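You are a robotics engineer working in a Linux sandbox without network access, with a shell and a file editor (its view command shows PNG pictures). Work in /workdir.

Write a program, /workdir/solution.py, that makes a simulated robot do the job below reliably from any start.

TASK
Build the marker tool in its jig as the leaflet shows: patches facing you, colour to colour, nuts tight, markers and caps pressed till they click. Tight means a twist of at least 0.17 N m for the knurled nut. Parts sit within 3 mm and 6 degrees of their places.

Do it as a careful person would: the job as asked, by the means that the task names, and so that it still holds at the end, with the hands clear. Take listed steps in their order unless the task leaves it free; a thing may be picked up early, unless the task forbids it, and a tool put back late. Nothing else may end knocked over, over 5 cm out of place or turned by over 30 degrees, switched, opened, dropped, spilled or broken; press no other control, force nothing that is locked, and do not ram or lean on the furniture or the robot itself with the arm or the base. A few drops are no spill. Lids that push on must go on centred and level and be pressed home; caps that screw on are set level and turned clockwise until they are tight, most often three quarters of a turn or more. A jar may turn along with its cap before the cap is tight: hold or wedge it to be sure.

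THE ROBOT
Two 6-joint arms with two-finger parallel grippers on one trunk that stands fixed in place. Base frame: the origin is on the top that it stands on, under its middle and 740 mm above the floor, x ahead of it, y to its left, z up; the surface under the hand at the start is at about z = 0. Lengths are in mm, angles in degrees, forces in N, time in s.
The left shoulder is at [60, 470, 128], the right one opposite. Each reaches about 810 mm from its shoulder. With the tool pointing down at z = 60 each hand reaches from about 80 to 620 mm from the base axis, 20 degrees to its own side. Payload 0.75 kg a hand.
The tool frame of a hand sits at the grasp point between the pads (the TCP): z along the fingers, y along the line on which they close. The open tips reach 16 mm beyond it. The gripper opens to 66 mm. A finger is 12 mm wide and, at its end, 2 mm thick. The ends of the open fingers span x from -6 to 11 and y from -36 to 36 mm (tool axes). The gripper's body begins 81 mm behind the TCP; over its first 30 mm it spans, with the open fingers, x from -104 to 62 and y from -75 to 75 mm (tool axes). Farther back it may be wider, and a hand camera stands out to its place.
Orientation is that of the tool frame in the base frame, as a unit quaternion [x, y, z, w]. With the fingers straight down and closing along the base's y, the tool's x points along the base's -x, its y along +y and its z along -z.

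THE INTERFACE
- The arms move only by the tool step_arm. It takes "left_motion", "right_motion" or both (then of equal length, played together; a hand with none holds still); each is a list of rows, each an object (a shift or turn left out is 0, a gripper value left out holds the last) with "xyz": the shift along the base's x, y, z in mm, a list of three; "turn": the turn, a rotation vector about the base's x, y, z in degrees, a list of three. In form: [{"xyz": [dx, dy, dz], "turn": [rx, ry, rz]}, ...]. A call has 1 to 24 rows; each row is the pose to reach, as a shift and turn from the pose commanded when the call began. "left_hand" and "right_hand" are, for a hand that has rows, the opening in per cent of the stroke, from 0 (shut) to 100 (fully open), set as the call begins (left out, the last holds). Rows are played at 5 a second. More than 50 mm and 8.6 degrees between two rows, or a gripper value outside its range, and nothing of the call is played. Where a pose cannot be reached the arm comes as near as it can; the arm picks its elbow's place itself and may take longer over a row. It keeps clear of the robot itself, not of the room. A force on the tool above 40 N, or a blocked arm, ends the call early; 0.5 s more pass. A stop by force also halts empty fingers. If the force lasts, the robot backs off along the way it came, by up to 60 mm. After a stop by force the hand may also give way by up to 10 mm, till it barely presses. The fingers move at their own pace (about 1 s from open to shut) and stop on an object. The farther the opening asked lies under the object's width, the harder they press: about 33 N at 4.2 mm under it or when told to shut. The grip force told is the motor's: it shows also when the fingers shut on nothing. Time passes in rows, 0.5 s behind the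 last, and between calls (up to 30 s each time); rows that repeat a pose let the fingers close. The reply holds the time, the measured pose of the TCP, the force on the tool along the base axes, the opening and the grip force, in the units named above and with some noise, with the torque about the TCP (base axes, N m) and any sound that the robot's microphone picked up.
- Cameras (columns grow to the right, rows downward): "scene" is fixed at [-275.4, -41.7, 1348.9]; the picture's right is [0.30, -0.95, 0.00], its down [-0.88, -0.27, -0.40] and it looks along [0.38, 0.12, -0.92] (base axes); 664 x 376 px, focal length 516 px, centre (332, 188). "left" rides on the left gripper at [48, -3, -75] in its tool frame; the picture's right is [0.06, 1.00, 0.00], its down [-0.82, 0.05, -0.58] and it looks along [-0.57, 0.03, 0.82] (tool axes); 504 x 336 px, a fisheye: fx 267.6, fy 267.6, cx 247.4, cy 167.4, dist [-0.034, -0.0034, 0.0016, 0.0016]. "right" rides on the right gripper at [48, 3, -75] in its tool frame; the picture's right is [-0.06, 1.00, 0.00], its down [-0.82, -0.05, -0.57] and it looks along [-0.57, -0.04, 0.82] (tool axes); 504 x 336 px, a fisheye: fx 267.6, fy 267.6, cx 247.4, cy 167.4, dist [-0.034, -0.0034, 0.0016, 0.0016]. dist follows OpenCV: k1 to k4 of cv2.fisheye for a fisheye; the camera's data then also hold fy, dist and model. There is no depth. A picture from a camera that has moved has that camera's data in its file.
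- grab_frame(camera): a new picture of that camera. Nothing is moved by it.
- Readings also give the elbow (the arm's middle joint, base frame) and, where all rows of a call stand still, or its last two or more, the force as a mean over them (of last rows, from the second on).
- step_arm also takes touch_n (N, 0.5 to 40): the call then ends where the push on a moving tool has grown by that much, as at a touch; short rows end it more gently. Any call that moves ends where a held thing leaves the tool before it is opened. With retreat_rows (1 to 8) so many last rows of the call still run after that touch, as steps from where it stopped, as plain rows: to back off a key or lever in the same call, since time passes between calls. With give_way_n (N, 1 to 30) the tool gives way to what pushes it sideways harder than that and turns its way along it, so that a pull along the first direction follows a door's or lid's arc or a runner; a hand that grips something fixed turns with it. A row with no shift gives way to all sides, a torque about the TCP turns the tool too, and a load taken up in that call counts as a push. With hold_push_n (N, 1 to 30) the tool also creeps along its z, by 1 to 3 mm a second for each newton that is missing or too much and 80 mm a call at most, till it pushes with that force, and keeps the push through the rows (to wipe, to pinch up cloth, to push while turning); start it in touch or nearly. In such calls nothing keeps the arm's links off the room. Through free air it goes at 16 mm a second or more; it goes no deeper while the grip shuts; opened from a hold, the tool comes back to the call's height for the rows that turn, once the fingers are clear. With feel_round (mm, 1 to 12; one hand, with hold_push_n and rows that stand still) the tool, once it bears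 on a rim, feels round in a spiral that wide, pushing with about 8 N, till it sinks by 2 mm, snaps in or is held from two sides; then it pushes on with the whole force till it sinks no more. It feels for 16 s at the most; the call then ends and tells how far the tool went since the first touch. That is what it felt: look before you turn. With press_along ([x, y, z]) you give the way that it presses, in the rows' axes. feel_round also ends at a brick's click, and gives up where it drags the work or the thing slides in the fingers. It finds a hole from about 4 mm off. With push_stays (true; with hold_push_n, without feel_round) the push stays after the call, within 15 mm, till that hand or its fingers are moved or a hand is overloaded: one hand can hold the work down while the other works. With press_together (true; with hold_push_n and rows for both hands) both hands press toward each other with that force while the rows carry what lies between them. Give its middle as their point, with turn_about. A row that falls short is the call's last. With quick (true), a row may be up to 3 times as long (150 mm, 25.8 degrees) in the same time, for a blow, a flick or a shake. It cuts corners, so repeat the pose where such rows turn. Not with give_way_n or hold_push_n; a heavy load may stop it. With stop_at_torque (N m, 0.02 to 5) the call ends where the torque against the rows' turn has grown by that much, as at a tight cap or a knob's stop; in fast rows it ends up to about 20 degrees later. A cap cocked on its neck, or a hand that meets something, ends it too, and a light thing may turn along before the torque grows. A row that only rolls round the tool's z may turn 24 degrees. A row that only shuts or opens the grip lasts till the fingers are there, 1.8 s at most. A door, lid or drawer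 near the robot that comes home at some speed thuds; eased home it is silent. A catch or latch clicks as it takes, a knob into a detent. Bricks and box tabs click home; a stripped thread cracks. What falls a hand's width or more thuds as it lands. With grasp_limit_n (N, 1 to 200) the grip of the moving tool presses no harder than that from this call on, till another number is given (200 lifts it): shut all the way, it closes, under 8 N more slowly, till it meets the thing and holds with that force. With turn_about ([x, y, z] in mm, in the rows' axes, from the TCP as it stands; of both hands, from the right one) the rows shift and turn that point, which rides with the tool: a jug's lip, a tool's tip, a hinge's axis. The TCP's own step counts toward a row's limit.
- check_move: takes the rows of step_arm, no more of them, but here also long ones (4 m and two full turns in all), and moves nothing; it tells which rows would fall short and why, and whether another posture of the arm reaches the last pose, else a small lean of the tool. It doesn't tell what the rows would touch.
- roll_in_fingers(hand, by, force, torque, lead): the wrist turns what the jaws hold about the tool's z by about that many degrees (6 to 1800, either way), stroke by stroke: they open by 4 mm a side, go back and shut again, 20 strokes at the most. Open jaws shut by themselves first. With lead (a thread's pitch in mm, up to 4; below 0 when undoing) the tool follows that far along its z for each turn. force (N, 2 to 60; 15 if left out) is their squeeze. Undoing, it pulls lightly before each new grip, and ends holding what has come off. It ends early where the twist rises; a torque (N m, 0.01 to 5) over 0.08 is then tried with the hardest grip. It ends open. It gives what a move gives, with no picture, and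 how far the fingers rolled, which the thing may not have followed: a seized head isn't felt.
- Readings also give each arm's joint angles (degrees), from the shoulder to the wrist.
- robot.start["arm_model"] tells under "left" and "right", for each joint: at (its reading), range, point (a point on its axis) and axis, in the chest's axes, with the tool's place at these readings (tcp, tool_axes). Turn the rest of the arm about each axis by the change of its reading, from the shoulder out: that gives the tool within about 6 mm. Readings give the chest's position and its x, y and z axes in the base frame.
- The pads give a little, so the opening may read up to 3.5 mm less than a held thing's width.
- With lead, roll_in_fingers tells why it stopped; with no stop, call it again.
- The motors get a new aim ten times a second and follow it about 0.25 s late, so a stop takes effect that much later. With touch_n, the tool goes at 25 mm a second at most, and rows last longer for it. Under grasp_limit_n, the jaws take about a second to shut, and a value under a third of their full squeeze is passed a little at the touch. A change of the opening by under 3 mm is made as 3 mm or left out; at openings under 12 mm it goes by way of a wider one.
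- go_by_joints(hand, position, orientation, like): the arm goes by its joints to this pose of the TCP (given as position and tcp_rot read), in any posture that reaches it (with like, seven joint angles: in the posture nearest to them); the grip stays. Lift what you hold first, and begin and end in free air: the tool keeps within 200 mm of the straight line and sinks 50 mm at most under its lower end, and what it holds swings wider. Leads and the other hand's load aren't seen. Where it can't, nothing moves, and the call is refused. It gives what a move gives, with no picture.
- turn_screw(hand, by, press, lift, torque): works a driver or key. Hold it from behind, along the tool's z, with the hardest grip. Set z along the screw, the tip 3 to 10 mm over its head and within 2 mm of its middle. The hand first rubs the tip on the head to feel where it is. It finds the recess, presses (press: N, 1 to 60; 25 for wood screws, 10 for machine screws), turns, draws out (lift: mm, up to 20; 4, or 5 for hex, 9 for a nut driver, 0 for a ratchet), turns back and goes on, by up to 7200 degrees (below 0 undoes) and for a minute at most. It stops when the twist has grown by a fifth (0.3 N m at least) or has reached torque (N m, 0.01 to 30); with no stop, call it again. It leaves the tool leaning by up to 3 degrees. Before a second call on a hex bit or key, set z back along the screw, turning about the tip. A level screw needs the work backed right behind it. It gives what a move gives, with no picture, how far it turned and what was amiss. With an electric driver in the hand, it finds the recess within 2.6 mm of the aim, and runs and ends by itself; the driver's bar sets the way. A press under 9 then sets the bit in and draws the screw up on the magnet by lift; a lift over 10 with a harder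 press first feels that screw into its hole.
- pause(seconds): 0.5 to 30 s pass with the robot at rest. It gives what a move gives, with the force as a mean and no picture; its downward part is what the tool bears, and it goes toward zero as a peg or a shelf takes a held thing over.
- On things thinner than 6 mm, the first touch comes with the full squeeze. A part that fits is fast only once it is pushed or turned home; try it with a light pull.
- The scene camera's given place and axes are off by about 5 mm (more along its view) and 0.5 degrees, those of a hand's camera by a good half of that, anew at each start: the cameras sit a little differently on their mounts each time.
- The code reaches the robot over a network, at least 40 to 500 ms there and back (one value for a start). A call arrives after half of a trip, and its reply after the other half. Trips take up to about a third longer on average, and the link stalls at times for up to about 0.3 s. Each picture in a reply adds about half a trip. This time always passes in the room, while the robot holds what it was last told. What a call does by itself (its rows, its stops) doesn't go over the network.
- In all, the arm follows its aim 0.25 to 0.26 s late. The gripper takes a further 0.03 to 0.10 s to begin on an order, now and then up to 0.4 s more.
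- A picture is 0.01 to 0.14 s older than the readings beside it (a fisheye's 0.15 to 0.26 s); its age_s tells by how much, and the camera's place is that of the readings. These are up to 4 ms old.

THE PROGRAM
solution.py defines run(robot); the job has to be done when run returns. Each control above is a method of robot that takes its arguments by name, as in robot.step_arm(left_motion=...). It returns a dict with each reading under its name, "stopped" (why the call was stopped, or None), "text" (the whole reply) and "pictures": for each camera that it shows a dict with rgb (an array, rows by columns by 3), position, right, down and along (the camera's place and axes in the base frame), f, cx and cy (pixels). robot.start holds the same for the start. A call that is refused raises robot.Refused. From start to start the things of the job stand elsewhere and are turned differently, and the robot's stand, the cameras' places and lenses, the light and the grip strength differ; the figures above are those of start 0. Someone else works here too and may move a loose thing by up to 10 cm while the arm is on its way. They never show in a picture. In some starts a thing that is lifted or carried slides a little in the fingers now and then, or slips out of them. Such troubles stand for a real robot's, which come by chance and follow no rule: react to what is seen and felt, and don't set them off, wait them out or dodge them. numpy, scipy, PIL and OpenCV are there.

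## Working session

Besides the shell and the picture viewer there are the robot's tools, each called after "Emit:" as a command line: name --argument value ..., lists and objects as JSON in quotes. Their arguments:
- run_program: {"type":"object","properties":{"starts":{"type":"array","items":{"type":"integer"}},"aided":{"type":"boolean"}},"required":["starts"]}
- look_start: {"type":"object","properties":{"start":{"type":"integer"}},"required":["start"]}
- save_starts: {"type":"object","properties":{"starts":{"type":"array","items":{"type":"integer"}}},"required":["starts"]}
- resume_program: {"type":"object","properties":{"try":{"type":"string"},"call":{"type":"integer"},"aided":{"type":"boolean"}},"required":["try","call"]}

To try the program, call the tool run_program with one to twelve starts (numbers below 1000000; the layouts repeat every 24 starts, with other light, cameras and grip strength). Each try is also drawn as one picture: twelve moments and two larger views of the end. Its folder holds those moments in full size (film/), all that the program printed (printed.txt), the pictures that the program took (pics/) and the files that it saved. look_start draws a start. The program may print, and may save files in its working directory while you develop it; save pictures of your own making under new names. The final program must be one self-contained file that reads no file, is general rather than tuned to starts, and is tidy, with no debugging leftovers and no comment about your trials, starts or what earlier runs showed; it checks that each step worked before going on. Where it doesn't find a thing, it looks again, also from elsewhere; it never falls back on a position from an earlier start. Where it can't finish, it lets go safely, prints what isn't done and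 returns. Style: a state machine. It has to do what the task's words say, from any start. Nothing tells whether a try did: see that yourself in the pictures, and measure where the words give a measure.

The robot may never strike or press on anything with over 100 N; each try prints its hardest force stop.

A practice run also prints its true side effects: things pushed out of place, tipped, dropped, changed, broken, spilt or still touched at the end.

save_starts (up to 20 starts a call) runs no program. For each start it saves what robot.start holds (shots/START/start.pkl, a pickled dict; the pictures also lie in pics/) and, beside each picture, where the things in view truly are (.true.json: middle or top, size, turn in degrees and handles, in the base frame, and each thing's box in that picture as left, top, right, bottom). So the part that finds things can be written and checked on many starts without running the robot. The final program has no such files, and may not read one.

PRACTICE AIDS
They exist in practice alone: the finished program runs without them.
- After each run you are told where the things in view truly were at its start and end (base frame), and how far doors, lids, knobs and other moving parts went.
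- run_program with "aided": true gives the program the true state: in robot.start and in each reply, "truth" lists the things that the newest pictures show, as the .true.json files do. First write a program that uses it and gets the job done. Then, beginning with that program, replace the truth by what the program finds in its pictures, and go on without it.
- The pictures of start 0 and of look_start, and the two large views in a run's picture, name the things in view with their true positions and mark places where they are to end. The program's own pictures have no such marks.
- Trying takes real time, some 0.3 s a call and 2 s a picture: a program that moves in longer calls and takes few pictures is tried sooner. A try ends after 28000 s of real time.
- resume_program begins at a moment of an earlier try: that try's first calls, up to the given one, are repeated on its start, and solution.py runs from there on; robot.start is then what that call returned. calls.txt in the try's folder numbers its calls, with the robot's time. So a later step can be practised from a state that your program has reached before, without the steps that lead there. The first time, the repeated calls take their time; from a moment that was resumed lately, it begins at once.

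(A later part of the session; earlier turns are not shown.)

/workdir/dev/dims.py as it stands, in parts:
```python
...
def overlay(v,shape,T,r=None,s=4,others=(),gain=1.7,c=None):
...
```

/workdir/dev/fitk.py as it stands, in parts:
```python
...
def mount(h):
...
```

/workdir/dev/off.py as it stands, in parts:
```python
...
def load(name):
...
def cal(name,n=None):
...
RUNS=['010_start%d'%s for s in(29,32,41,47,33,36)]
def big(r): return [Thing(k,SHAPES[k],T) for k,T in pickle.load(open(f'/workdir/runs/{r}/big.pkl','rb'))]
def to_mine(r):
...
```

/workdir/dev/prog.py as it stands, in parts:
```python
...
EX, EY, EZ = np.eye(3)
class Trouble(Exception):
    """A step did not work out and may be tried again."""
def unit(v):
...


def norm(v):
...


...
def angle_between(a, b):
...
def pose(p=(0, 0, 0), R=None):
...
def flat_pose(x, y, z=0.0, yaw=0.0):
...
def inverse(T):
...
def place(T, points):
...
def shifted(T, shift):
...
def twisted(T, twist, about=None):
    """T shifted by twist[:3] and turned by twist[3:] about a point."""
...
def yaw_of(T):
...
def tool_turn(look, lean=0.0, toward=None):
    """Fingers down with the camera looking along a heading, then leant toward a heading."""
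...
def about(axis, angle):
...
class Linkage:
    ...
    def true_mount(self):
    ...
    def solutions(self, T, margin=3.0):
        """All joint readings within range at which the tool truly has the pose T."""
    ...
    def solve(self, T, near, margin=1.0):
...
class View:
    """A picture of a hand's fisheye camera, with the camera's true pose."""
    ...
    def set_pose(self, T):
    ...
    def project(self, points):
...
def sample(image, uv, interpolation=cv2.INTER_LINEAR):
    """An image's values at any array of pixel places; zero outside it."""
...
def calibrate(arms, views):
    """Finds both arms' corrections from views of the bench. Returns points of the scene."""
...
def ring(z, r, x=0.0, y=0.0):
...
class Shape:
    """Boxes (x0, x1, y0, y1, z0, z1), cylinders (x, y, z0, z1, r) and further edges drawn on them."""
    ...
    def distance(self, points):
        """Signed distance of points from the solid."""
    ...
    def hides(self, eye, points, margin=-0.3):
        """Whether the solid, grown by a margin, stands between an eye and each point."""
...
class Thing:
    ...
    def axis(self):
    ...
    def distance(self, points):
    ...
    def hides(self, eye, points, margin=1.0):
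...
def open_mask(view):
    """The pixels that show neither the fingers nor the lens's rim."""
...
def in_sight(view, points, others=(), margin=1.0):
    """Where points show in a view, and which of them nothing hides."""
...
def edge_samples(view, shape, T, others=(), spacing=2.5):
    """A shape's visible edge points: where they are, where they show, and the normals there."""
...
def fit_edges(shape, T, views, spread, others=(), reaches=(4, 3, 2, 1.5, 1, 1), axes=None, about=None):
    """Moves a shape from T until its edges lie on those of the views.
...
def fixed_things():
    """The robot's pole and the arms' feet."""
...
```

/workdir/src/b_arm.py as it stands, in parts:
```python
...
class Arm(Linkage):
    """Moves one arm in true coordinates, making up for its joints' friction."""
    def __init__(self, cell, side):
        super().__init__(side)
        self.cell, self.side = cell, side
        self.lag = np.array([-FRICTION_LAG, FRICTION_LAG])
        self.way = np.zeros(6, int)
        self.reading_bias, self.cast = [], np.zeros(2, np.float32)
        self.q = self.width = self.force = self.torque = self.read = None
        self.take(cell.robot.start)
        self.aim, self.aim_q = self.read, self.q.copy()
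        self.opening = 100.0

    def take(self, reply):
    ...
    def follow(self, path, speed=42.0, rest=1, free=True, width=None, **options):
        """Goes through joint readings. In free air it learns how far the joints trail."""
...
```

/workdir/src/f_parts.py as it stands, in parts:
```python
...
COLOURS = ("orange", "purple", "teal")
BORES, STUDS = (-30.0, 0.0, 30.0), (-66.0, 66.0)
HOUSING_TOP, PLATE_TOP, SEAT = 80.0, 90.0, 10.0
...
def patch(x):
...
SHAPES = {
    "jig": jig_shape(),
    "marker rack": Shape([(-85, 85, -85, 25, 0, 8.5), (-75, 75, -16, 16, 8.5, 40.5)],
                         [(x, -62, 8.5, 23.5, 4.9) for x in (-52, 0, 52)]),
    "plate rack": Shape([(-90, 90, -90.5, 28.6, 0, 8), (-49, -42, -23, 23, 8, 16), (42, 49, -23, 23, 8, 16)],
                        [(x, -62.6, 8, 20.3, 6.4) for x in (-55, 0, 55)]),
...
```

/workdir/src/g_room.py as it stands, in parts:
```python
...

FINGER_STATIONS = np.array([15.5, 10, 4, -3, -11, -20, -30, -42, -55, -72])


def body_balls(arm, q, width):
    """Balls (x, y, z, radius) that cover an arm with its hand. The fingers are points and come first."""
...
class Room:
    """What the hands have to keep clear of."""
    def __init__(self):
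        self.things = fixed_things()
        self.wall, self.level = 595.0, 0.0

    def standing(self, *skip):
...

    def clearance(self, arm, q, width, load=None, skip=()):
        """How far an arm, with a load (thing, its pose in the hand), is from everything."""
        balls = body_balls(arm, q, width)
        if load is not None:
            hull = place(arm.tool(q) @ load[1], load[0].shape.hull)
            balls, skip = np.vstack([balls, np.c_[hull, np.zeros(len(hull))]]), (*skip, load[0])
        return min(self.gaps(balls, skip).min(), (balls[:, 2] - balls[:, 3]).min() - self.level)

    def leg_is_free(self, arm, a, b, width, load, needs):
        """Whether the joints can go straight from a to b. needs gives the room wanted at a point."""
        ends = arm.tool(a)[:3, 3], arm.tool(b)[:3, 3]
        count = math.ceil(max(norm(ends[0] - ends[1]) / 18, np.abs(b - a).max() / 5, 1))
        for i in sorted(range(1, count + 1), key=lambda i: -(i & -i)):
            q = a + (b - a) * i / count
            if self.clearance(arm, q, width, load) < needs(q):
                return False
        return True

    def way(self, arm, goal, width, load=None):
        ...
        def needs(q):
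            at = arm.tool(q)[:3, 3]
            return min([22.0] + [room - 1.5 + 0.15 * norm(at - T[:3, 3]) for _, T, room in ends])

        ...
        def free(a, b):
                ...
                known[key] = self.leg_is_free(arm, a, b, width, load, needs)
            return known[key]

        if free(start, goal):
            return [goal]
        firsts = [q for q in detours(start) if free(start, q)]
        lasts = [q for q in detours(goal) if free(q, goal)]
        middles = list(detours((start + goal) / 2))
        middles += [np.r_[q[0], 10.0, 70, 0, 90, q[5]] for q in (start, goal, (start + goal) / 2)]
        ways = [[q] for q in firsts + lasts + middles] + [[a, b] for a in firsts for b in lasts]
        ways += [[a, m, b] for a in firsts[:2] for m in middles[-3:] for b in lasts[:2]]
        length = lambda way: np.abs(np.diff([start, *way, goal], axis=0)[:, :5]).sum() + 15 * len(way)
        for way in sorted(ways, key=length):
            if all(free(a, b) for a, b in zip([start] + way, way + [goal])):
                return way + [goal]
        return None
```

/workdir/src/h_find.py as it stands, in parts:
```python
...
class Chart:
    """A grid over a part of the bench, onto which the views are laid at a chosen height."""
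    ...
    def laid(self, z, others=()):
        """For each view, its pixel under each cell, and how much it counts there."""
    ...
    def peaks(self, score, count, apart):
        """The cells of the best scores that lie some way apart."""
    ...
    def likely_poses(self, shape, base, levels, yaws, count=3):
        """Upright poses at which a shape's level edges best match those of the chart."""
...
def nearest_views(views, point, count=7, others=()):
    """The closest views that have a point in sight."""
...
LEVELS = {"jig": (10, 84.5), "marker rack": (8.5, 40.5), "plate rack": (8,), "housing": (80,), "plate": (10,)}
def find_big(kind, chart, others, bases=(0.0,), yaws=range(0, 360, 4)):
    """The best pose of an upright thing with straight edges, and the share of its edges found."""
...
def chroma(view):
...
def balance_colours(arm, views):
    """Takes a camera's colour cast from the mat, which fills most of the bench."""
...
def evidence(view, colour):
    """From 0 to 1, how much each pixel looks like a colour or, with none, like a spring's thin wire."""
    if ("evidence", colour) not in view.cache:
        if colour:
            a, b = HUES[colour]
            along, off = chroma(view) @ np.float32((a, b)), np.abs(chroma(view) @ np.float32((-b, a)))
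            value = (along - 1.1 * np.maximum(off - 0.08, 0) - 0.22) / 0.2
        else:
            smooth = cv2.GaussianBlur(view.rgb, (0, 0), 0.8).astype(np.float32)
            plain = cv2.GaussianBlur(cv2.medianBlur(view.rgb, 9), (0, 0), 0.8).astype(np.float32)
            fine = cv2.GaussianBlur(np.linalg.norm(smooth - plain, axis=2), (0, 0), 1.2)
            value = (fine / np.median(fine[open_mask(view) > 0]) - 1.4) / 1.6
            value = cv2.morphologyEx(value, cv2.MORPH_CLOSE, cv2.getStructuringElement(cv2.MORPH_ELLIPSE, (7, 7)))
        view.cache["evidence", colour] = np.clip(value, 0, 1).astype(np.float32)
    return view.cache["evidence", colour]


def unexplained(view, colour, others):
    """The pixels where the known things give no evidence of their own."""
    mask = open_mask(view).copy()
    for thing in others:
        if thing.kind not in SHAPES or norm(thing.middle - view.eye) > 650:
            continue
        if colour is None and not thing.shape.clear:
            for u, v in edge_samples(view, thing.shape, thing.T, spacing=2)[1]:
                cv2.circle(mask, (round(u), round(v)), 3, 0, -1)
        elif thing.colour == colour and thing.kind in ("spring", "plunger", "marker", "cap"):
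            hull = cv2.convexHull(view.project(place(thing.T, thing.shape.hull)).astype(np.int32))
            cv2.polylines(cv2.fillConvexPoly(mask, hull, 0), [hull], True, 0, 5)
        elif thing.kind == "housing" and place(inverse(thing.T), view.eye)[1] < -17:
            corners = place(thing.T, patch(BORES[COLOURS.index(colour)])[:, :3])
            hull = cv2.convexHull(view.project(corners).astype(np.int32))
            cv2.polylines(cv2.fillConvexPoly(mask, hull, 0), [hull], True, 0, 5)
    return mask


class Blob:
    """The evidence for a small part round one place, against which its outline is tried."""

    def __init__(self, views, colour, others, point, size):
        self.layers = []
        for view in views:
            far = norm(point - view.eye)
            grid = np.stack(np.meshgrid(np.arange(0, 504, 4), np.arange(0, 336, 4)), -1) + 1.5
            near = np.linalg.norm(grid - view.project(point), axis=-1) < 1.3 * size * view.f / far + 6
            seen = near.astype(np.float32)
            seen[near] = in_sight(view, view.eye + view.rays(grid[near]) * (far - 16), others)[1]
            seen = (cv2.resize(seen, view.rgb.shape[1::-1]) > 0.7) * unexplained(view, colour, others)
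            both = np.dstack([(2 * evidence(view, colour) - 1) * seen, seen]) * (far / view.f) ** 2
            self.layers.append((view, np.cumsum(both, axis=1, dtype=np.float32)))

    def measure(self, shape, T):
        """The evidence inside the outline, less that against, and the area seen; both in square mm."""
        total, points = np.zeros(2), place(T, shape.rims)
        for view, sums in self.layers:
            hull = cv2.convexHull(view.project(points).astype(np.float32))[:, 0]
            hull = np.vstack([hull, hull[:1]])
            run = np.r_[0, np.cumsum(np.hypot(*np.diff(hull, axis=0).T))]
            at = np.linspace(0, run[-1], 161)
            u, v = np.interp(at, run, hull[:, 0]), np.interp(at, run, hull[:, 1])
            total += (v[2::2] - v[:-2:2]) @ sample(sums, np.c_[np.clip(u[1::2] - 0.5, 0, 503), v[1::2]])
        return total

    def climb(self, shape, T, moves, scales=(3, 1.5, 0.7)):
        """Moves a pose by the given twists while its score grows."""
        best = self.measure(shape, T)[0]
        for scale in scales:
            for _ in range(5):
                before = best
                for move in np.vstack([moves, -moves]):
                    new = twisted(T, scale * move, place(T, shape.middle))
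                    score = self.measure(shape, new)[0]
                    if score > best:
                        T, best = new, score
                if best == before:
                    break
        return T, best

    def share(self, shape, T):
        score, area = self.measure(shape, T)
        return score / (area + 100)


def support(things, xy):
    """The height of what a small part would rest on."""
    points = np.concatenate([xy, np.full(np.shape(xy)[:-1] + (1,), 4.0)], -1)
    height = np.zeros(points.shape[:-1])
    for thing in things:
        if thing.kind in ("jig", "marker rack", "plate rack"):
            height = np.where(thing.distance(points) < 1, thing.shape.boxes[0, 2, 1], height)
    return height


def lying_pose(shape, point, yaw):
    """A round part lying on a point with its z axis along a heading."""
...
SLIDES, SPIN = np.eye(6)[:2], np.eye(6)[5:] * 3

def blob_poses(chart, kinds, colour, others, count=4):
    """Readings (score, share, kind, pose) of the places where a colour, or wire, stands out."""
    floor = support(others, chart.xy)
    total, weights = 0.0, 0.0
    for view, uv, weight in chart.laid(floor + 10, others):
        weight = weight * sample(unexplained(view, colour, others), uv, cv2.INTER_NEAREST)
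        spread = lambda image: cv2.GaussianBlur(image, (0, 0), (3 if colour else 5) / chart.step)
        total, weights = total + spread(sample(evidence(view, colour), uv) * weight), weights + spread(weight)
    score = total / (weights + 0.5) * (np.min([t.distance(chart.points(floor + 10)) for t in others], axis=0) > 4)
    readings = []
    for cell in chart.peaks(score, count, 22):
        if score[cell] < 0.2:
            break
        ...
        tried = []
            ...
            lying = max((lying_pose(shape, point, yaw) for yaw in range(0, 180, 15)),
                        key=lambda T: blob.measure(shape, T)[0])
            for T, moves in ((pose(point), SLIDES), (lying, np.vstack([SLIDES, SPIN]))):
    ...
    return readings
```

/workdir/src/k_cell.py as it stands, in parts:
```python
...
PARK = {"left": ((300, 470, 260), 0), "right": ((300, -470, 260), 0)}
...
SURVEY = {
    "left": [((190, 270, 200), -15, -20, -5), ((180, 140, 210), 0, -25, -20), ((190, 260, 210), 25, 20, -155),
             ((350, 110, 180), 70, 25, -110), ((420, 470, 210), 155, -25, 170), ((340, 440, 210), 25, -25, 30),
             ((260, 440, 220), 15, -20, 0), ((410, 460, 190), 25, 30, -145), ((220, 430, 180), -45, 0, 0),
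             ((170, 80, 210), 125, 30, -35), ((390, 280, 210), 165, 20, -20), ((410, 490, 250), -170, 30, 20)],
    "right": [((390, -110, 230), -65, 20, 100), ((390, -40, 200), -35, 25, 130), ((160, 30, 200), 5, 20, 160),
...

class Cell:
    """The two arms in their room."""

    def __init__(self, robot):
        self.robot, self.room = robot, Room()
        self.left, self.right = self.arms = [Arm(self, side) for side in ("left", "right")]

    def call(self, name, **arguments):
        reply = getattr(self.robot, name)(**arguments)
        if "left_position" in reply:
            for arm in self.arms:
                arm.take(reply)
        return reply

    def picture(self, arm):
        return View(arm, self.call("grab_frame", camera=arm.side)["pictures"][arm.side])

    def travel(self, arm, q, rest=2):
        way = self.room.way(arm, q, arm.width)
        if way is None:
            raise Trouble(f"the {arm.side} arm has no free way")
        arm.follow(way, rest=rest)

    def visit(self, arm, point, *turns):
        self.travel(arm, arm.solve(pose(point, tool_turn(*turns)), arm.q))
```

View /workdir/v/a.png

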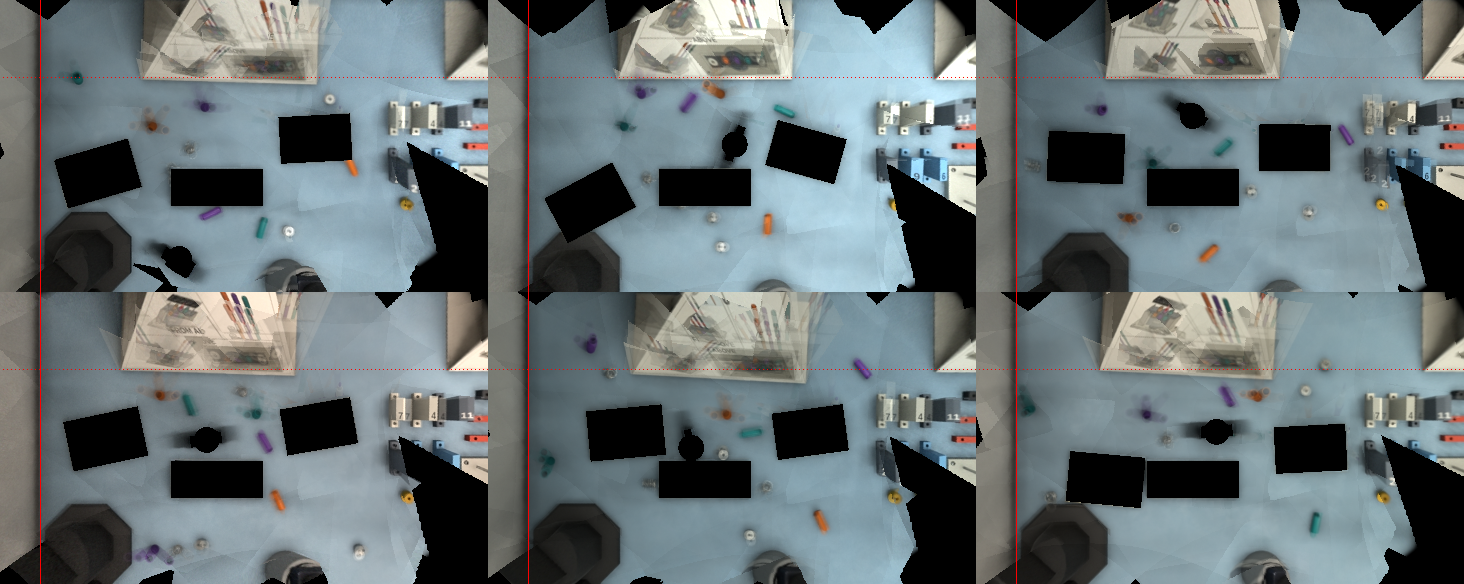

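```bash
cd /workdir; python3 - <<'E'
s=open('src/h_find.py').read()
s=s.replace("""            value = (fine / np.median(fine[open_mask(view) > 0]) - 1.4) / 1.6
            value = cv2.morphologyEx(value, cv2.MORPH_CLOSE, cv2.getStructuringElement(cv2.MORPH_ELLIPSE, (7, 7)))
        view.cache["evidence", colour] = np.clip(value, 0, 1).astype(np.float32)
""","""            value = np.maximum(fine / np.median(fine[open_mask(view) > 0]) - 1.3, 0) / 4
            value = cv2.morphologyEx(value, cv2.MORPH_CLOSE, cv2.getStructuringElement(cv2.MORPH_ELLIPSE, (5, 5)))
        view.cache["evidence", colour] = np.clip(value, 0, 1 if colour else 9).astype(np.float32)
""")
s=s.replace("fine = cv2.GaussianBlur(np.linalg.norm(smooth - plain, axis=2), (0, 0), 1.2)","fine = cv2.GaussianBlur(np.linalg.norm(smooth - plain, axis=2), (0, 0), 0.8)")
a=s.index("def unexplained"); b=s.index("class Blob")
s=s[:a]+'''def own_evidence(view, thing, colour):
    """A mask of the pixels where a known thing itself shows a colour or fine lines."""
    mask = np.zeros(view.rgb.shape[:2], np.uint8)
    if colour is None and thing.kind in LEVELS:
        for u, v in edge_samples(view, thing.shape, thing.T, spacing=2)[1]:
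            cv2.circle(mask, (round(u), round(v)), 3, 1, -1)
    elif thing.kind in ROUND and colour in (None, thing.colour) or colour and thing.kind == "housing":
        points = thing.shape.rims if thing.kind in ROUND else patch(BORES[COLOURS.index(colour)])[:, :3]
        hull = cv2.convexHull(view.project(place(thing.T, points)).astype(np.int32))
        cv2.polylines(cv2.fillConvexPoly(mask, hull, 1), [hull], True, 1, 5)
    return mask > 0


def unexplained(view, colour, others):
    """The pixels where the known things give no evidence of their own."""
    mask = open_mask(view) > 0
    for thing in others:
        if thing.kind in SHAPES and angle_between(thing.middle - view.eye, view.T[:3, 2]) < 85:
            key = "own", thing.kind, thing.T.tobytes(), colour
            if key not in view.cache:
                view.cache[key] = np.nonzero(own_evidence(view, thing, colour))
            mask[view.cache[key]] = False
    return mask.astype(np.float32)


'''+s[b:]
s=s.replace("""            both = np.dstack([(2 * evidence(view, colour) - 1) * seen, seen]) * (far / view.f) ** 2
""","""            value = evidence(view, colour)
            if colour is None:
                core = cv2.resize((off < 11 * view.f / far).astype(np.float32), view.rgb.shape[1::-1]) * seen > 0.5
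                value = np.minimum(value / max(np.percentile(value[core], 40), 0.5), 1) if core.any() else value
            both = np.dstack([((2.6 if colour else 2) * value - 1) * seen, seen]) * (far / view.f) ** 2
""")
s=s.replace("""            near = np.linalg.norm(grid - view.project(point), axis=-1) < 1.3 * size * view.f / far + 6
""","""            off = np.linalg.norm(grid - view.project(point), axis=-1)
            near = off < 1.3 * size * view.f / far + 6
""")
a=s.index("    def share(self"); b=s.index("def support")
s=s[:a]+'''    def contrast(self, shape, T):
        """How much more evidence there is inside the outline than round it, from 0 to about 1."""
        points = place(T, shape.rims)
        middle = place(T, shape.middle)
        inner, outer = self.measure(points), self.measure(points + 9 * unit(points - middle))
        around = (outer[0] - inner[0] - 50) / (outer[1] - inner[1] + 100)
        return (min(inner[0] / (inner[1] + 100), 1) - around) / 2


'''+s[b:]
s=s.replace("""    def measure(self, shape, T):
        \"\"\"The evidence inside the outline, less that against, and the area seen; both in square mm.\"\"\"
        total, points = np.zeros(2), place(T, shape.rims)
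""","""    def score(self, shape, T):
        return self.measure(place(T, shape.rims))[0]

    def measure(self, points):
        \"\"\"The evidence inside the points' outline, less that against, and the area seen; both in square mm.\"\"\"
        total = np.zeros(2)
""")
s=s.replace("self.measure(shape, T)[0]","self.score(shape, T)").replace("self.measure(shape, new)[0]","self.score(shape, new)").replace("blob.measure(shape, T)[0]","blob.score(shape, T)")
a=s.index("def blob_poses")
s=s[:a]+'''def resting_poses(blob, kind, point):
    """The best standing and the best lying pose of a round part on a point, with their scores."""
    shape = SHAPES[kind]
    lying = max((lying_pose(shape, point, yaw) for yaw in range(0, 180, 15)), key=lambda T: blob.score(shape, T))
    return [blob.climb(shape, pose(point), SLIDES, (4, 2, 1)),
            blob.climb(shape, lying, np.vstack([SLIDES, SPIN]), (4, 2, 1))]


def find_blobs(chart, kinds, colour, others, count):
    """Things of some kinds where a colour, or wire, stands out; each with its contrast, the best first."""
    floor = support(others, chart.xy)
    total, weights = 0.0, 0.0
    for view, uv, weight in chart.laid(floor + 10, others):
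        weight = weight * sample(unexplained(view, colour, others), uv, cv2.INTER_NEAREST)
        spread = lambda image: cv2.GaussianBlur(image, (0, 0), (3 if colour else 5) / chart.step)
        total = total + spread(sample(np.minimum(evidence(view, colour), 1), uv) * weight)
        weights = weights + spread(weight)
    score = total / (weights + 0.5) * (np.min([t.distance(chart.points(floor + 10)) for t in others], axis=0) > 4)
    found = []
    for cell in chart.peaks(score, count, 20):
        point = np.r_[chart.xy[cell], floor[cell]]
        if score[cell] > 0.2 and all(thing.distance(point + 10 * EZ) > 6 for thing, _ in found):
            blob = Blob(nearest_views(chart.views, point + 10 * EZ, 6, others), colour, others, point + 12 * EZ, 70)
            T, _, kind = max(((*fit, kind) for kind in kinds for fit in resting_poses(blob, kind, point)),
                             key=lambda reading: reading[1])
            thing = Thing(kind, SHAPES[kind], T, colour)
            if all(norm(thing.middle - other.middle) > 14 for other, _ in found):
                found.append((thing, blob.contrast(thing.shape, T)))
    return sorted(found, key=lambda reading: -reading[1])


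def nut_likeness(T, views, others):
    """Near 1 where the views show a grey disc with a dark hole in it."""
    disc, values = place(T, ring(16, 7.5)[::4, :3]), []
    for view in views:
        uv, seen = in_sight(view, np.vstack([place(T, (0, 0, 16)), disc]), others)
        if seen.all():
            light, tint = sample(view.rgb, uv).mean(1), np.median(sample(chroma(view), uv[1:]), axis=0)
            values.append(min(3 * (1 - light[0] / np.percentile(light[1:], 20)), 1) * (norm(tint) < 0.15))
    return sum(values) / (len(values) + 0.3)


def find_nuts(chart, others):
    """Nuts standing on the bench or on a base, each with how likely it is, the best first."""
    shape, found = SHAPES["nut"], []
    for base in (0.0, 10.0):
        for T in chart.likely_poses(shape, base, (16,), (0,), 12):
            if abs(support(others, T[:2, 3]) - base) < 3 and min(t.distance(place(T, (0, 0, 12))) for t in others) > 4:
                views = nearest_views(chart.views, T[:3, 3], 6, others)
                T, share = fit_edges(shape, T, views, (3, 3, 1.5, 0.1, 0.1, 0.1), others, (3, 2, 1.5, 1))
                found.append((Thing("nut", shape, T), nut_likeness(T, views, others) * min(share / 0.4, 1)))
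    return sorted(found, key=lambda reading: -reading[1])


def patches_match(T, views, others):
    """How well the housing's patches show where they would be at the pose T."""
    points, total = place(T, [(x, -17.5, 64) for x in BORES]), 0.0
    for view in views:
        uv, seen = in_sight(view, points, [*others, Thing("housing", SHAPES["housing"], T)], -0.3)
        total += sum(ok * sample(evidence(view, colour), at[None])[0] for colour, at, ok in zip(COLOURS, uv, seen))
    return total


def find_leaflet(bench, points, views, others):
    """The leaflet leans back behind the jig; its print gives most of the scene's points."""
    points = place(inverse(bench), points)
    x, y, z = points[(points[:, 0] > 200) & (points[:, 2] > 5) & (np.abs(points[:, 1]) < 240)].T
    A, usual = np.c_[np.ones(len(x)), y, z], np.array([248, 0, 0.58])
    plane, firm = usual, np.diag([0.01, 400, 25])
    for scale in (20, 10, 5, 3, 2, 2):
        weighted = A.T / (1 + ((x - A @ plane) / scale) ** 2) ** 2
        plane = np.linalg.solve(weighted @ A + firm, weighted @ x + firm @ usual)
    R = about(2, -math.degrees(math.atan(plane[1]))) @ about(1, math.degrees(math.atan(plane[2])))
    sheet, T = Shape([(0, 1, -210, 210, 0, 297)]), bench @ pose((plane[0], 0, 0), R)
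    views = sorted(views, key=lambda view: -len(edge_samples(view, sheet, T)[0]))[:6]
    T, _ = max((fit_edges(sheet, T @ pose((0, side, 0)), views, (1, 8, 4, 0.3, 0.3, 0.3), others, (5, 3, 1.5), T[:3, :3])
                for side in range(-40, 41, 10)), key=lambda fit: fit[1])
    return Thing("leaflet", Shape([(0, 110, -216, 216, -4, 305), (100, 160, -216, 216, 60, 305)]), T)
'''
open('src/h_find.py','w').write(s)
s=open('src/f_parts.py').read()
s=s.replace('BORES, STUDS =','ROUND = ("spring", "plunger", "nut", "marker", "cap")\nBORES, STUDS =')
open('src/f_parts.py','w').write(s)
E
cd dev; cat > t15.py <<'E'
from dims import *
def show(R,TR):
    out=''
    for th,sh in R:
        tr=min(TR,key=lambda t:norm(t['p']-th.middle)); d=norm(tr['p']-th.middle)
        ok=d<8 and tr['name'].endswith(th.kind)
        out+=' | %.2f %s '%(sh,th.kind[:3])+('ok %.1f%s'%(d,'' if (tr['tilt']>45)==(th.axis[2]<.7) else ' POSE') if ok else 'XX %d,%d %s'%(*th.middle[:2],tr['name'][-8:] if d<25 else ''))
    return out
for r in RUNS[int(sys.argv[1])::2]:
    arms,views,pts=cal(r); TR=to_mine(r); B=big(r)
    for a in arms: balance_colours(a,views)
    m=[patches_match(B[1].T@flat_pose(0,0,0,a),views,B[:1]) for a in(0,180)]; B[1].T=B[1].T@flat_pose(0,0,0,180*np.argmax(m))
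    bench=B[0].T@flat_pose(0,0,0,-90); t=time.time(); LF=find_leaflet(bench,pts,views,B); print(r,np.round(m,1),place(inverse(bench),LF.T[:3,3]),'%.1fs'%(time.time()-t))
    O=B+fixed_things()+[LF,Thing('kit',Shape([(-55,215,-900,-405,0,95)]),bench)]+[Thing('marker',SHAPES['marker'],B[3].T@pose((x,0,8.5)),c) for x,c in((-52,'teal'),(0,'orange'),(52,'purple'))]
    t=time.time(); R=find_nuts(Chart(views),O); print('   nuts',show(R[:4],TR),'%.1fs'%(time.time()-t)); O+=[th for th,s in R[:2]]
    ch=Chart(views,step=3)
    for colour in COLOURS+(None,):
        t=time.time(); R=find_blobs(ch,('plunger','cap') if colour else ('spring',),colour,O,5 if colour else 10)
        if colour: O+=[th for th,s in R[:2]]
        print('  ',colour,show(R[:6],TR),'%.1fs'%(time.time()-t))
E
python3 t15.py 0 > /tmp/a.txt 2>&1 & sleep 1; python3 t15.py 1; wait; cat /tmp/a.txt
```

```text
010_start32 [15.  0.] [257.16  -0.29   5.59] 0.4s
   nuts  | 0.95 nut ok 1.5 | 0.94 nut ok 1.6 | 0.00 nut XX 410,361  plunger 3.2s
   orange  | 0.99 plu ok 1.1 | 0.97 cap ok 0.7 3.6s
   purple  | 1.00 plu ok 1.0 | 0.91 cap ok 1.2 3.7s
   teal  | 0.95 plu ok 1.4 | 0.81 cap ok 0.9 3.7s
   None  | 0.69 spr ok 1.1 | 0.65 spr ok 0.7 | 0.61 spr ok 0.1 | 0.42 spr XX 527,-3  | 0.42 spr XX 525,28  | 0.40 spr XX 524,104  4.9s
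010_start47 [2. 0.] [253.1   21.     5.92] 0.6s
   nuts  | 0.95 nut ok 2.1 | 0.93 nut ok 1.3 | 0.00 nut XX 428,296  plunger | 0.00 nut XX 382,67  plunger 3.4s
   orange  | 0.99 plu ok 1.1 | 0.96 cap ok 0.8 4.2s
   purple  | 0.97 plu ok 1.2 | 0.92 cap ok 1.3 3.8s
   teal  | 0.94 plu ok 1.3 | 0.72 cap ok 0.9 4.2s
   None  | 0.61 spr ok 2.0 | 0.59 spr ok 0.6 | 0.58 spr ok 0.7 | 0.43 spr XX 478,43  | 0.40 spr XX 478,-6  | 0.37 spr XX 481,130  5.7s
010_start36 [11.3  0. ] [248.3   16.76   5.65] 0.5s
   nuts  | 0.94 nut ok 1.1 | 0.94 nut ok 1.4 | 0.00 nut XX 375,275  plunger | 0.00 nut XX 418,9  plunger 4.1s
   orange  | 0.99 plu ok 1.8 | 0.81 cap ok 1.3 4.4s
   purple  | 0.99 plu ok 1.0 | 0.88 cap ok 0.5 4.3s
   teal  | 0.88 plu ok 1.3 | 0.76 cap ok 0.8 3.3s
   None  | 0.67 spr ok 1.7 | 0.63 spr ok 1.3 | 0.51 spr ok 1.6 | 0.46 spr XX 277,447  | 0.37 spr XX 472,189  | 0.34 spr XX 472,157  5.7s
010_start29 [ 0. 12.] [251.35 -30.42   5.92] 0.4s
   nuts  | 0.94 nut ok 0.6 | 0.93 nut ok 2.3 | 0.00 nut XX 479,495  plunger | 0.00 nut XX 366,317  plunger 3.4s
   orange  | 0.99 plu ok 1.2 | 0.93 cap ok 3.4 4.0s
   purple  | 0.99 plu ok 1.2 | 0.90 cap ok 1.7 3.9s
   teal  | 0.91 plu ok 1.3 | 0.76 cap ok 1.3 3.4s
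   None  | 0.67 spr ok 0.9 | 0.54 spr ok 1.2 | 0.45 spr XX 480,332  | 0.41 spr XX 468,54  | 0.36 spr XX 473,105  | 0.33 spr XX 477,212  6.2s
010_start41 [ 0.  22.2] [257.39   0.1    4.75] 0.7s
   nuts  | 0.95 nut ok 2.3 | 0.93 nut ok 2.8 | 0.00 nut XX 447,436  plunger | 0.00 nut XX 192,369  plunger 3.5s
   orange  | 0.93 cap ok 2.5 | 0.73 cap XX 192,368  plunger 4.4s
   purple  | 0.99 plu ok 1.3 | 0.93 cap ok 0.4 4.3s
   teal  | 0.95 plu ok 1.2 | 0.68 cap ok 1.4 4.1s
   None  | 0.72 spr ok 1.7 | 0.65 spr ok 0.9 | 0.61 spr ok 4.8 POSE | 0.49 spr XX 526,83  | 0.45 spr XX 526,112  | 0.41 spr XX 525,168  4.9s
010_start33 [11.7  0. ] [239.81 -33.4    4.94] 0.5s
   nuts  | 0.95 nut ok 1.7 | 0.93 nut ok 2.0 | 0.33 nut XX 473,392 l spring | 0.00 nut XX 533,438  plunger 4.2s
   orange  | 0.99 plu ok 1.6 | 0.97 cap ok 1.9 4.4s
   purple  | 0.98 plu ok 1.2 | 0.93 cap ok 0.8 4.3s
   teal  | 0.90 plu ok 1.8 | 0.75 cap ok 0.9 4.6s
   None  | 0.64 spr ok 2.4 | 0.62 spr ok 0.7 | 0.61 spr ok 2.5 | 0.41 spr XX 470,295  | 0.40 spr XX 458,61  | 0.37 spr XX 468,201  6.1s
```

```bash
cd /workdir; python3 - <<'E'
s=open('src/h_find.py').read()
s=s.replace("""        total += sum(ok * sample(evidence(view, colour), at[None])[0] for colour, at, ok in zip(COLOURS, uv, seen))
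""","""        total += seen @ [2 * sample(evidence(view, colour), at[None])[0] - 1 for colour, at in zip(COLOURS, uv)]
""")
s=s.replace("""Shape([(0, 110, -216, 216, -4, 305), (100, 160, -216, 216, 60, 305)])""","""Shape([(0, 160, -216, 216, 0, 305), (-12, 0, -216, 216, -14, 8)])""")
open('src/h_find.py','w').write(s)
E
cd dev; cat > t18.py <<'E'
from dims import *
r='010_start41'
arms,views,pts=cal(r); TR=to_mine(r); B=big(r)
for a in arms: balance_colours(a,views)
O=B+fixed_things(); p=[t for t in TR if t['name']=='orange plunger'][0]['p']*(1,1,0)
V=nearest_views(views,p+10*EZ,6,O); blob=Blob(V,'orange',O,p+12*EZ,70)
for k in('plunger','cap'):
    for T,s in resting_poses(blob,k,p): print(k,T[:3,3],s,blob.contrast(SHAPES[k],T))
sheet([overlay(v,SHAPES['plunger'],pose(p),r=40,s=3) for v in V],6)
E
python3 t18.py
```

```text
plunger [191.96 368.59   0.  ] 4207.344719135492 0.9643846039978818
plunger [183.65 349.31  10.96] 874.7884659558067 0.4952432944157257
cap [191.96 368.59   0.  ] 4381.298687184474 0.7242705581136315
cap [183.22 348.81   7.6 ] 1175.3915018364407 0.478532949804087
```

View /workdir/v/a.png

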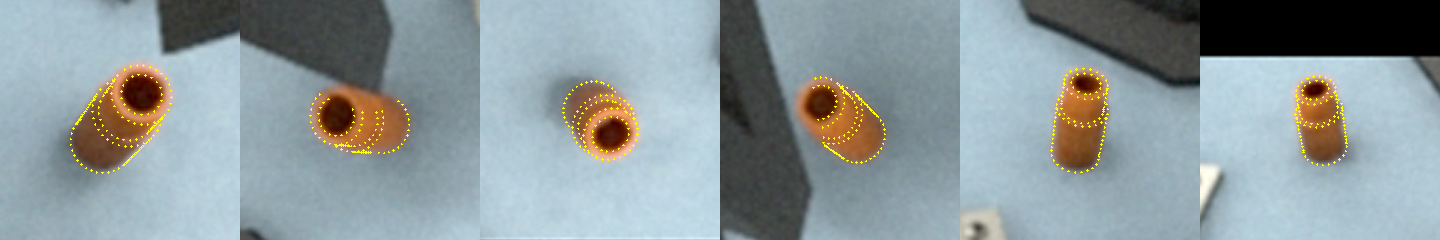

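```bash
cd /workdir
python3 - <<'E'
s=open('src/h_find.py').read()
a=s.index("            T, _, kind = max(((*fit"); b=s.index("    return sorted(found, key=lambda reading: -reading[1])")
s=s[:a]+'''            tried = [(Thing(kind, SHAPES[kind], T, colour), blob.contrast(SHAPES[kind], T), value)
                     for kind in kinds for T, value in resting_poses(blob, kind, point)]
            thing, contrast, _ = max(tried, key=lambda reading: max(reading[1], 0) ** 2 * reading[2])
            if all(norm(thing.middle - other.middle) > 14 for other, _ in found):
                found.append((thing, contrast))
'''+s[b:]
s+='''

def open_end_lead(thing, views, others):
    """Above 0 where the hole of a cap or plunger shows at the end at which its pose has it."""
    top, lead = thing.shape.rounds[:, 3].max(), 0.0
    for z, out, hollow in ((0, -1, thing.kind == "cap"), (top, 1, thing.kind != "cap")):
        for view in views:
            toward = place(inverse(thing.T), view.eye) - (0, 0, z)
            facing, side = out * unit(toward)[2], unit(toward * (1, 1, 0)) * 7
            points = [(0, 0, z)] + [(*side[:2], z - out * back) for back in (4, 8)]
            uv, seen = in_sight(view, place(thing.T, points), others)
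            if facing > 0.25 and seen.all():
                light = np.log(sample(view.rgb, uv).max(1) + 3.0)
                dark = np.clip((light[1:].mean() - light[0] - 0.3) / 0.2, -1, 1)
                lead += (dark if hollow else -dark) * facing * (200 / norm(toward)) ** 2
    return lead


def end_for_end(thing):
    return thing.T @ twisted(pose(), np.r_[0, 0, 0, 180, 0, 0], thing.shape.middle)
'''
open('src/h_find.py','w').write(s)

s=open('src/g_room.py').read()
s=s.replace('''    def clearance(self, arm, q, width, load=None, skip=()):
        """How far an arm, with a load (thing, its pose in the hand), is from everything."""
        balls = body_balls(arm, q, width)
        if load is not None:
            hull = place(arm.tool(q) @ load[1], load[0].shape.hull)
            balls, skip = np.vstack([balls, np.c_[hull, np.zeros(len(hull))]]), (*skip, load[0])
        return min(self.gaps(balls, skip).min(), (balls[:, 2] - balls[:, 3]).min() - self.level)

    def leg_is_free(self, arm, a, b, width, load, needs):
        """Whether the joints can go straight from a to b. needs gives the room wanted at a point."""
''','''    def clearance(self, arm, q, width):
        """How far an arm and its load are from everything, and from the layer where strays may lie."""
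        balls = body_balls(arm, q, width)
        if arm.load is not None:
            hull = place(arm.tool(q) @ arm.hold, arm.load.shape.hull)
            balls = np.vstack([balls, np.c_[hull, np.zeros(len(hull))]])
        return min(self.gaps(balls, [arm.load]).min(), (balls[:, 2] - balls[:, 3]).min() - STRAYS)

    def leg_is_free(self, arm, a, b, width, needs):
        """Whether the joints can go straight from a to b. needs gives the room wanted at a point."""
''')
s=s.replace(", load)",")").replace(", load, needs)",", needs)").replace("width, load=None","width")
s=s.replace("        self.wall, self.level = 595.0, 0.0\n","        self.wall = 595.0\n")
s=s.replace("-55, -72])\n","-55, -72])\nSTRAYS = 40.0\n")
s=s.replace("            return min([22.0] + [room - 1.5 + 0.15 * norm(at - T[:3, 3]) for _, T, room in ends])","            return min([18.0] + [room - 2 + 0.12 * norm(at - T[:3, 3]) for T, room in ends])")
s=s.replace("ends = [(q, arm.tool(q), self.clearance(arm, q, width))","ends = [(arm.tool(q), self.clearance(arm, q, width))")
s=s.replace("""        middles += [np.r_[q[0], 10.0, 70, 0, 90, q[5]] for q in (start, goal, (start + goal) / 2)]
""","""        middles += [np.r_[max(q[0], 20), -5, 85, 0, 90, q[5]] for q in (start, goal, (start + goal) / 2)]
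""")
open('src/g_room.py','w').write(s)
s=open('src/b_arm.py').read()
s=s.replace("        self.opening = 100.0\n","        self.opening, self.load, self.hold = 100.0, None, None\n")
open('src/b_arm.py','w').write(s)
E
cat > src/i_grasp.py <<'E'


# ----------------------------------------------------------- planning grasps

PAD_MIDDLE, FINGER_END = 2.7, 15.5
HOVER = 42.0
# For each kind: its width in the fingers, the squeeze, the height of the grasp and that of the
# fingertips when the tool is upright, and how far it is lifted to come free.
GRIPS = {"housing": (34, 200, 68, 59, 30), "plate": (34, 200, 5.5, 1.8, 35), "spring": (20.4, 10, 22, 17.5, 40),
         "plunger": (18, 20, 43, 37, 40), "nut": (23.2, 25, 11, 6, 40), "marker": (11.4, 200, 58, 50, 48),
         "cap": (15.2, 200, 31, 24, 45)}
LEANS = {"housing": (0, 15, -15, 30, -30), "plate": (0, 8, -8), "nut": (0,),
         "marker": (0, 15, 25, 35, 45, 55, 65, 75)}
ANY_LEAN = (0, 15, -15, 30, -30, 45, -45, 55, -55, 65, -65, 78, -78, 90, -90, 105, -105)


def is_lying(T):
    return abs(T[2, 2]) < 0.7


def holds_of(thing, ferry):
    """Poses of a thing in the hand, each with the lean that the tool has when the thing is upright."""
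    _, _, height, tips, _ = GRIPS[thing.kind]
    leans = ANY_LEAN if ferry and thing.kind in ROUND else LEANS.get(thing.kind, ANY_LEAN[:11])
    for lean, look in itertools.product(leans, (0,) if thing.kind in ROUND else (0, 180)):
        R, deep = tool_turn(look, lean), height - tips
        if is_lying(thing.T):
            slant = math.radians(abs(90 - abs(lean)))
            deep = min(deep, (thing.shape.rounds[0, 4] - 1 - 5.5 * math.sin(slant)) / max(math.cos(slant), 0.1))
            if slant > 1:
                continue
        pad = np.array([1.0 if thing.kind == "nut" else PAD_MIDDLE, 0, FINGER_END - deep])
        yield inverse(pose(EZ * height - R @ pad, R)), lean


def spins_of(thing, T):
    """The poses that are as good as T, by the thing's symmetry."""
    if thing.kind not in ROUND:
        return [T @ flat_pose(0, 0, 0, a) for a in ((0, 180) if thing.kind == "plate" else (0,))]
    if is_lying(T):
        level = unit(np.cross(EZ, T[:3, 2]))
        return [pose(T[:3, 3], np.c_[np.cross(y, T[:3, 2]), y, T[:3, 2]]) for y in (level, -level)]
    return [T @ flat_pose(0, 0, 0, a) for a in range(0, 360, 15)]


def reachable(arm, T):
    """The joint readings for a pose in the usual posture, or None."""
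    return next((q for q in arm.solutions(T, 6) if q[4] > 14 and q[2] > 30), None)


def strain(q):
    return (abs(q[5]) / 150) ** 4 + (q[3] / 45) ** 2 + (max(55 - q[2], 0) / 15) ** 2 + (max(40 - q[4], 0) / 20) ** 2


def crowding(room, arm, q, width, thing):
    """A cost for how close the hand comes to other things; infinite where it would touch."""
    balls = body_balls(arm, q, width)
    gaps, fingers = room.gaps(balls, [thing]), balls[:, 3] == 0
    finger_gap = gaps[fingers].min()
    body_gap = min(gaps[~fingers].min(), (balls[~fingers, 2] - balls[~fingers, 3]).min())
    return math.inf if finger_gap < 0.8 or body_gap < 3 else 6 / (finger_gap + 1) + 25 / (body_gap + 2)


def backed(T, distance):
    return T @ pose((0, 0, -distance))


def best_approach(room, arm, thing, poses, hold, rise):
    """Of a thing's equal poses, the one best worked at with a hold: (cost, pose, opening)."""
    best, options = (math.inf, None, None), []
    for T in poses:
        tool = T @ inverse(hold)
        qs = [reachable(arm, at) for at in (tool, backed(tool, HOVER), shifted(tool, rise * EZ))]
        if all(q is not None and np.abs(q - qs[0]).max() < 60 for q in qs):
            options.append((max(strain(q) for q in qs), T, qs))
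    for cost, T, qs in sorted(options, key=lambda option: option[0]):
        for spare in (20, 12, 7):
            width, total = GRIPS[thing.kind][0] + spare, cost + 14 / spare
            for q, share in zip(qs, (1, 0.2, 0.2)):
                if total < best[0]:
                    total += share * crowding(room, arm, q, width, thing)
            if total < best[0]:
                best = total, T, width
    return best


class Plan:
    """How an arm takes a thing (at one of its equal poses) and where it puts it."""

    def __init__(self, cost, arm, hold, source, opening, target, release):
        self.cost, self.arm, self.hold = cost, arm, hold
        self.source, self.opening, self.target, self.release = source, opening, target, release


def plan_move(room, arm, thing, target, rise, ferry=False):
    """The best plan to bring a thing to a target from a height above it, or None."""
    sources = spins_of(thing, thing.T)
    if thing.kind == "spring" and is_lying(thing.T):
        sources += spins_of(thing, end_for_end(thing))
    best = None
    for hold, lean in holds_of(thing, ferry):
        cost = ((abs(lean) - 90 * is_lying(target)) / 22) ** 2 + (lean < -20 and not ferry) * 3
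        if best is None or cost < best.cost:
            take = best_approach(room, arm, thing, sources, hold, GRIPS[thing.kind][4])
            if take[1] is not None:
                put = best_approach(room, arm, thing, spins_of(thing, target), hold, rise)
                cost += take[0] + put[0]
                if cost < (best.cost if best else math.inf):
                    best = Plan(cost, arm, hold, *take[1:], *put[1:])
    return best


def viewpoint(room, arm, point, look, far=150.0, skip=()):
    """Joint readings from which the camera sees a point well, about along a heading; or None."""
    options = []
    for swing, lean, more in itertools.product((0, 25, -25, 55, -55), (5, -12, 22, 40), (0, 45, 100)):
        options.append((abs(swing) / 30 + abs(lean - 5) / 25 + more / 35, look + swing, lean, far + more))
    for _, toward, lean, distance in sorted(options):
        R = tool_turn(toward, lean)
        eye = point - distance * R @ arm.mount[:3, :3] @ unit([0, -0.26, 1])
        q = reachable(arm, pose(eye - R @ arm.true_mount()[:3, 3], R))
        if q is not None and room.clearance(arm, q, 66) > 10:
            if not any(t.hides(eye, point[None], 4)[0] for t in room.standing(*skip)):
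                return q
    return None
E
cat > /tmp/cell.py <<'E'
s=open('/workdir/src/k_cell.py').read()
s=s[:s.index("class Cell:")]+'''class Cell:
    """The two arms in their room, and what they have found there."""

    def __init__(self, robot):
        self.robot, self.room = robot, Room()
        self.left, self.right = self.arms = [Arm(self, side) for side in ("left", "right")]
        self.views, self.sounds = [], []
        self.jig = self.housing = self.plate = None

    def call(self, name, **arguments):
        reply = getattr(self.robot, name)(**arguments)
        if "left_position" in reply:
            for arm in self.arms:
                arm.take(reply)
                if arm.load is not None:
                    arm.load.T = arm.T @ arm.hold
        return reply

    def picture(self, arm):
        return View(arm, self.call("grab_frame", camera=arm.side)["pictures"][arm.side])

    def travel(self, arm, q, rest=2, width=None):
        """Goes to joint readings through free air, after the other arm has made room."""
        for other in self.arms:
            if other is not arm and norm(other.T[:3, 3] - PARK[other.side][0]) > 40 and q is not None:
                self.go(other, reachable(other, pose(PARK[other.side][0], tool_turn(0))), 0)
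        self.go(arm, q, rest, width)

    def go(self, arm, q, rest, width=None):
        way = None if q is None else self.room.way(arm, q, max(arm.width, width or 0))
        if way is None:
            raise Trouble(f"the {arm.side} arm has no free way")
        arm.follow(way, rest=rest, width=width)

    def look_from(self, arm, q):
        self.travel(arm, q, width=66 if arm.load is None else None)
        return self.picture(arm)

    def look_at(self, point, looks, far=150.0, skip=(), arm=None):
        """Views of a point along about the given headings."""
        arm = arm or (self.left if point[1] > -30 else self.right)
        views = []
        for look in looks:
            q = viewpoint(self.room, arm, point, look, far, skip)
            if q is not None and self.room.way(arm, q, 66) is not None:
                views.append(self.look_from(arm, q))
        return views

    def add(self, kind, T, colour=None, shape=None):
        self.room.things.append(Thing(kind, shape or SHAPES[kind], T, colour))
        return self.room.things[-1]

    def survey(self):
        """Looks over the bench with both hands, calibrates the arms and finds the large things."""
        room = self.room
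        unknown = [self.add("bench", pose(), shape=Shape([(30, 600, -700, 600, 0, 135)])),
                   self.add("leaflet", pose((455, 200, 0), about(1, 30)), shape=Shape([(0, 10, -260, 260, 0, 330)]))]
        for arm in self.arms:
            for point, *turns in SURVEY[arm.side]:
                q = reachable(arm, pose(point, tool_turn(*turns)))
                if room.way(arm, q, 66) is not None:
                    self.views.append(self.look_from(arm, q))
        room.things = room.standing(*unknown)
        points = calibrate(self.arms, self.views)
        for arm in self.arms:
            balance_colours(arm, self.views)
        jig, share = find_big("jig", Chart(self.views, (80, 420, 0, 400)), [], yaws=range(78, 103, 3))
        if share < 0.4:
            raise Trouble("the jig was not found")
        for arm in self.arms:
            arm.fix[14] -= jig[2, 3]
        for view in self.views:
            view.set_pose(shifted(view.T, -jig[2, 3] * EZ))
        self.jig = self.add("jig", flat_pose(*jig[:2, 3], 0, yaw_of(jig) - 180))
        bench = self.jig.T @ flat_pose(0, 0, 0, 90)
        room.wall = place(bench, (0, 436, 0))[1]
        self.add("other kit", bench, shape=Shape([(-60, 215, -900, -405, 0, 100), (250, 420, -900, -535, 0, 260)]))
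        room.things.append(find_leaflet(bench, points - jig[2, 3] * EZ, self.views, room.standing()))
        chart = Chart(self.views, step=2.5)
        for kind, yaws in (("marker rack", range(-150, -30, 4)), ("plate rack", range(-150, -30, 4))):
            T, share = find_big(kind, chart, room.standing(), yaws=yaws)
            if share > 0.35:
                self.add(kind, T)
        return chart
'''
s=s.replace("((340, 440, 210), 25, -25, 30)","((340, 420, 210), 25, -25, 30)")
open('/workdir/src/k_cell.py','w').write(s)
E
python3 /tmp/cell.py
```

```text
(no output)
```

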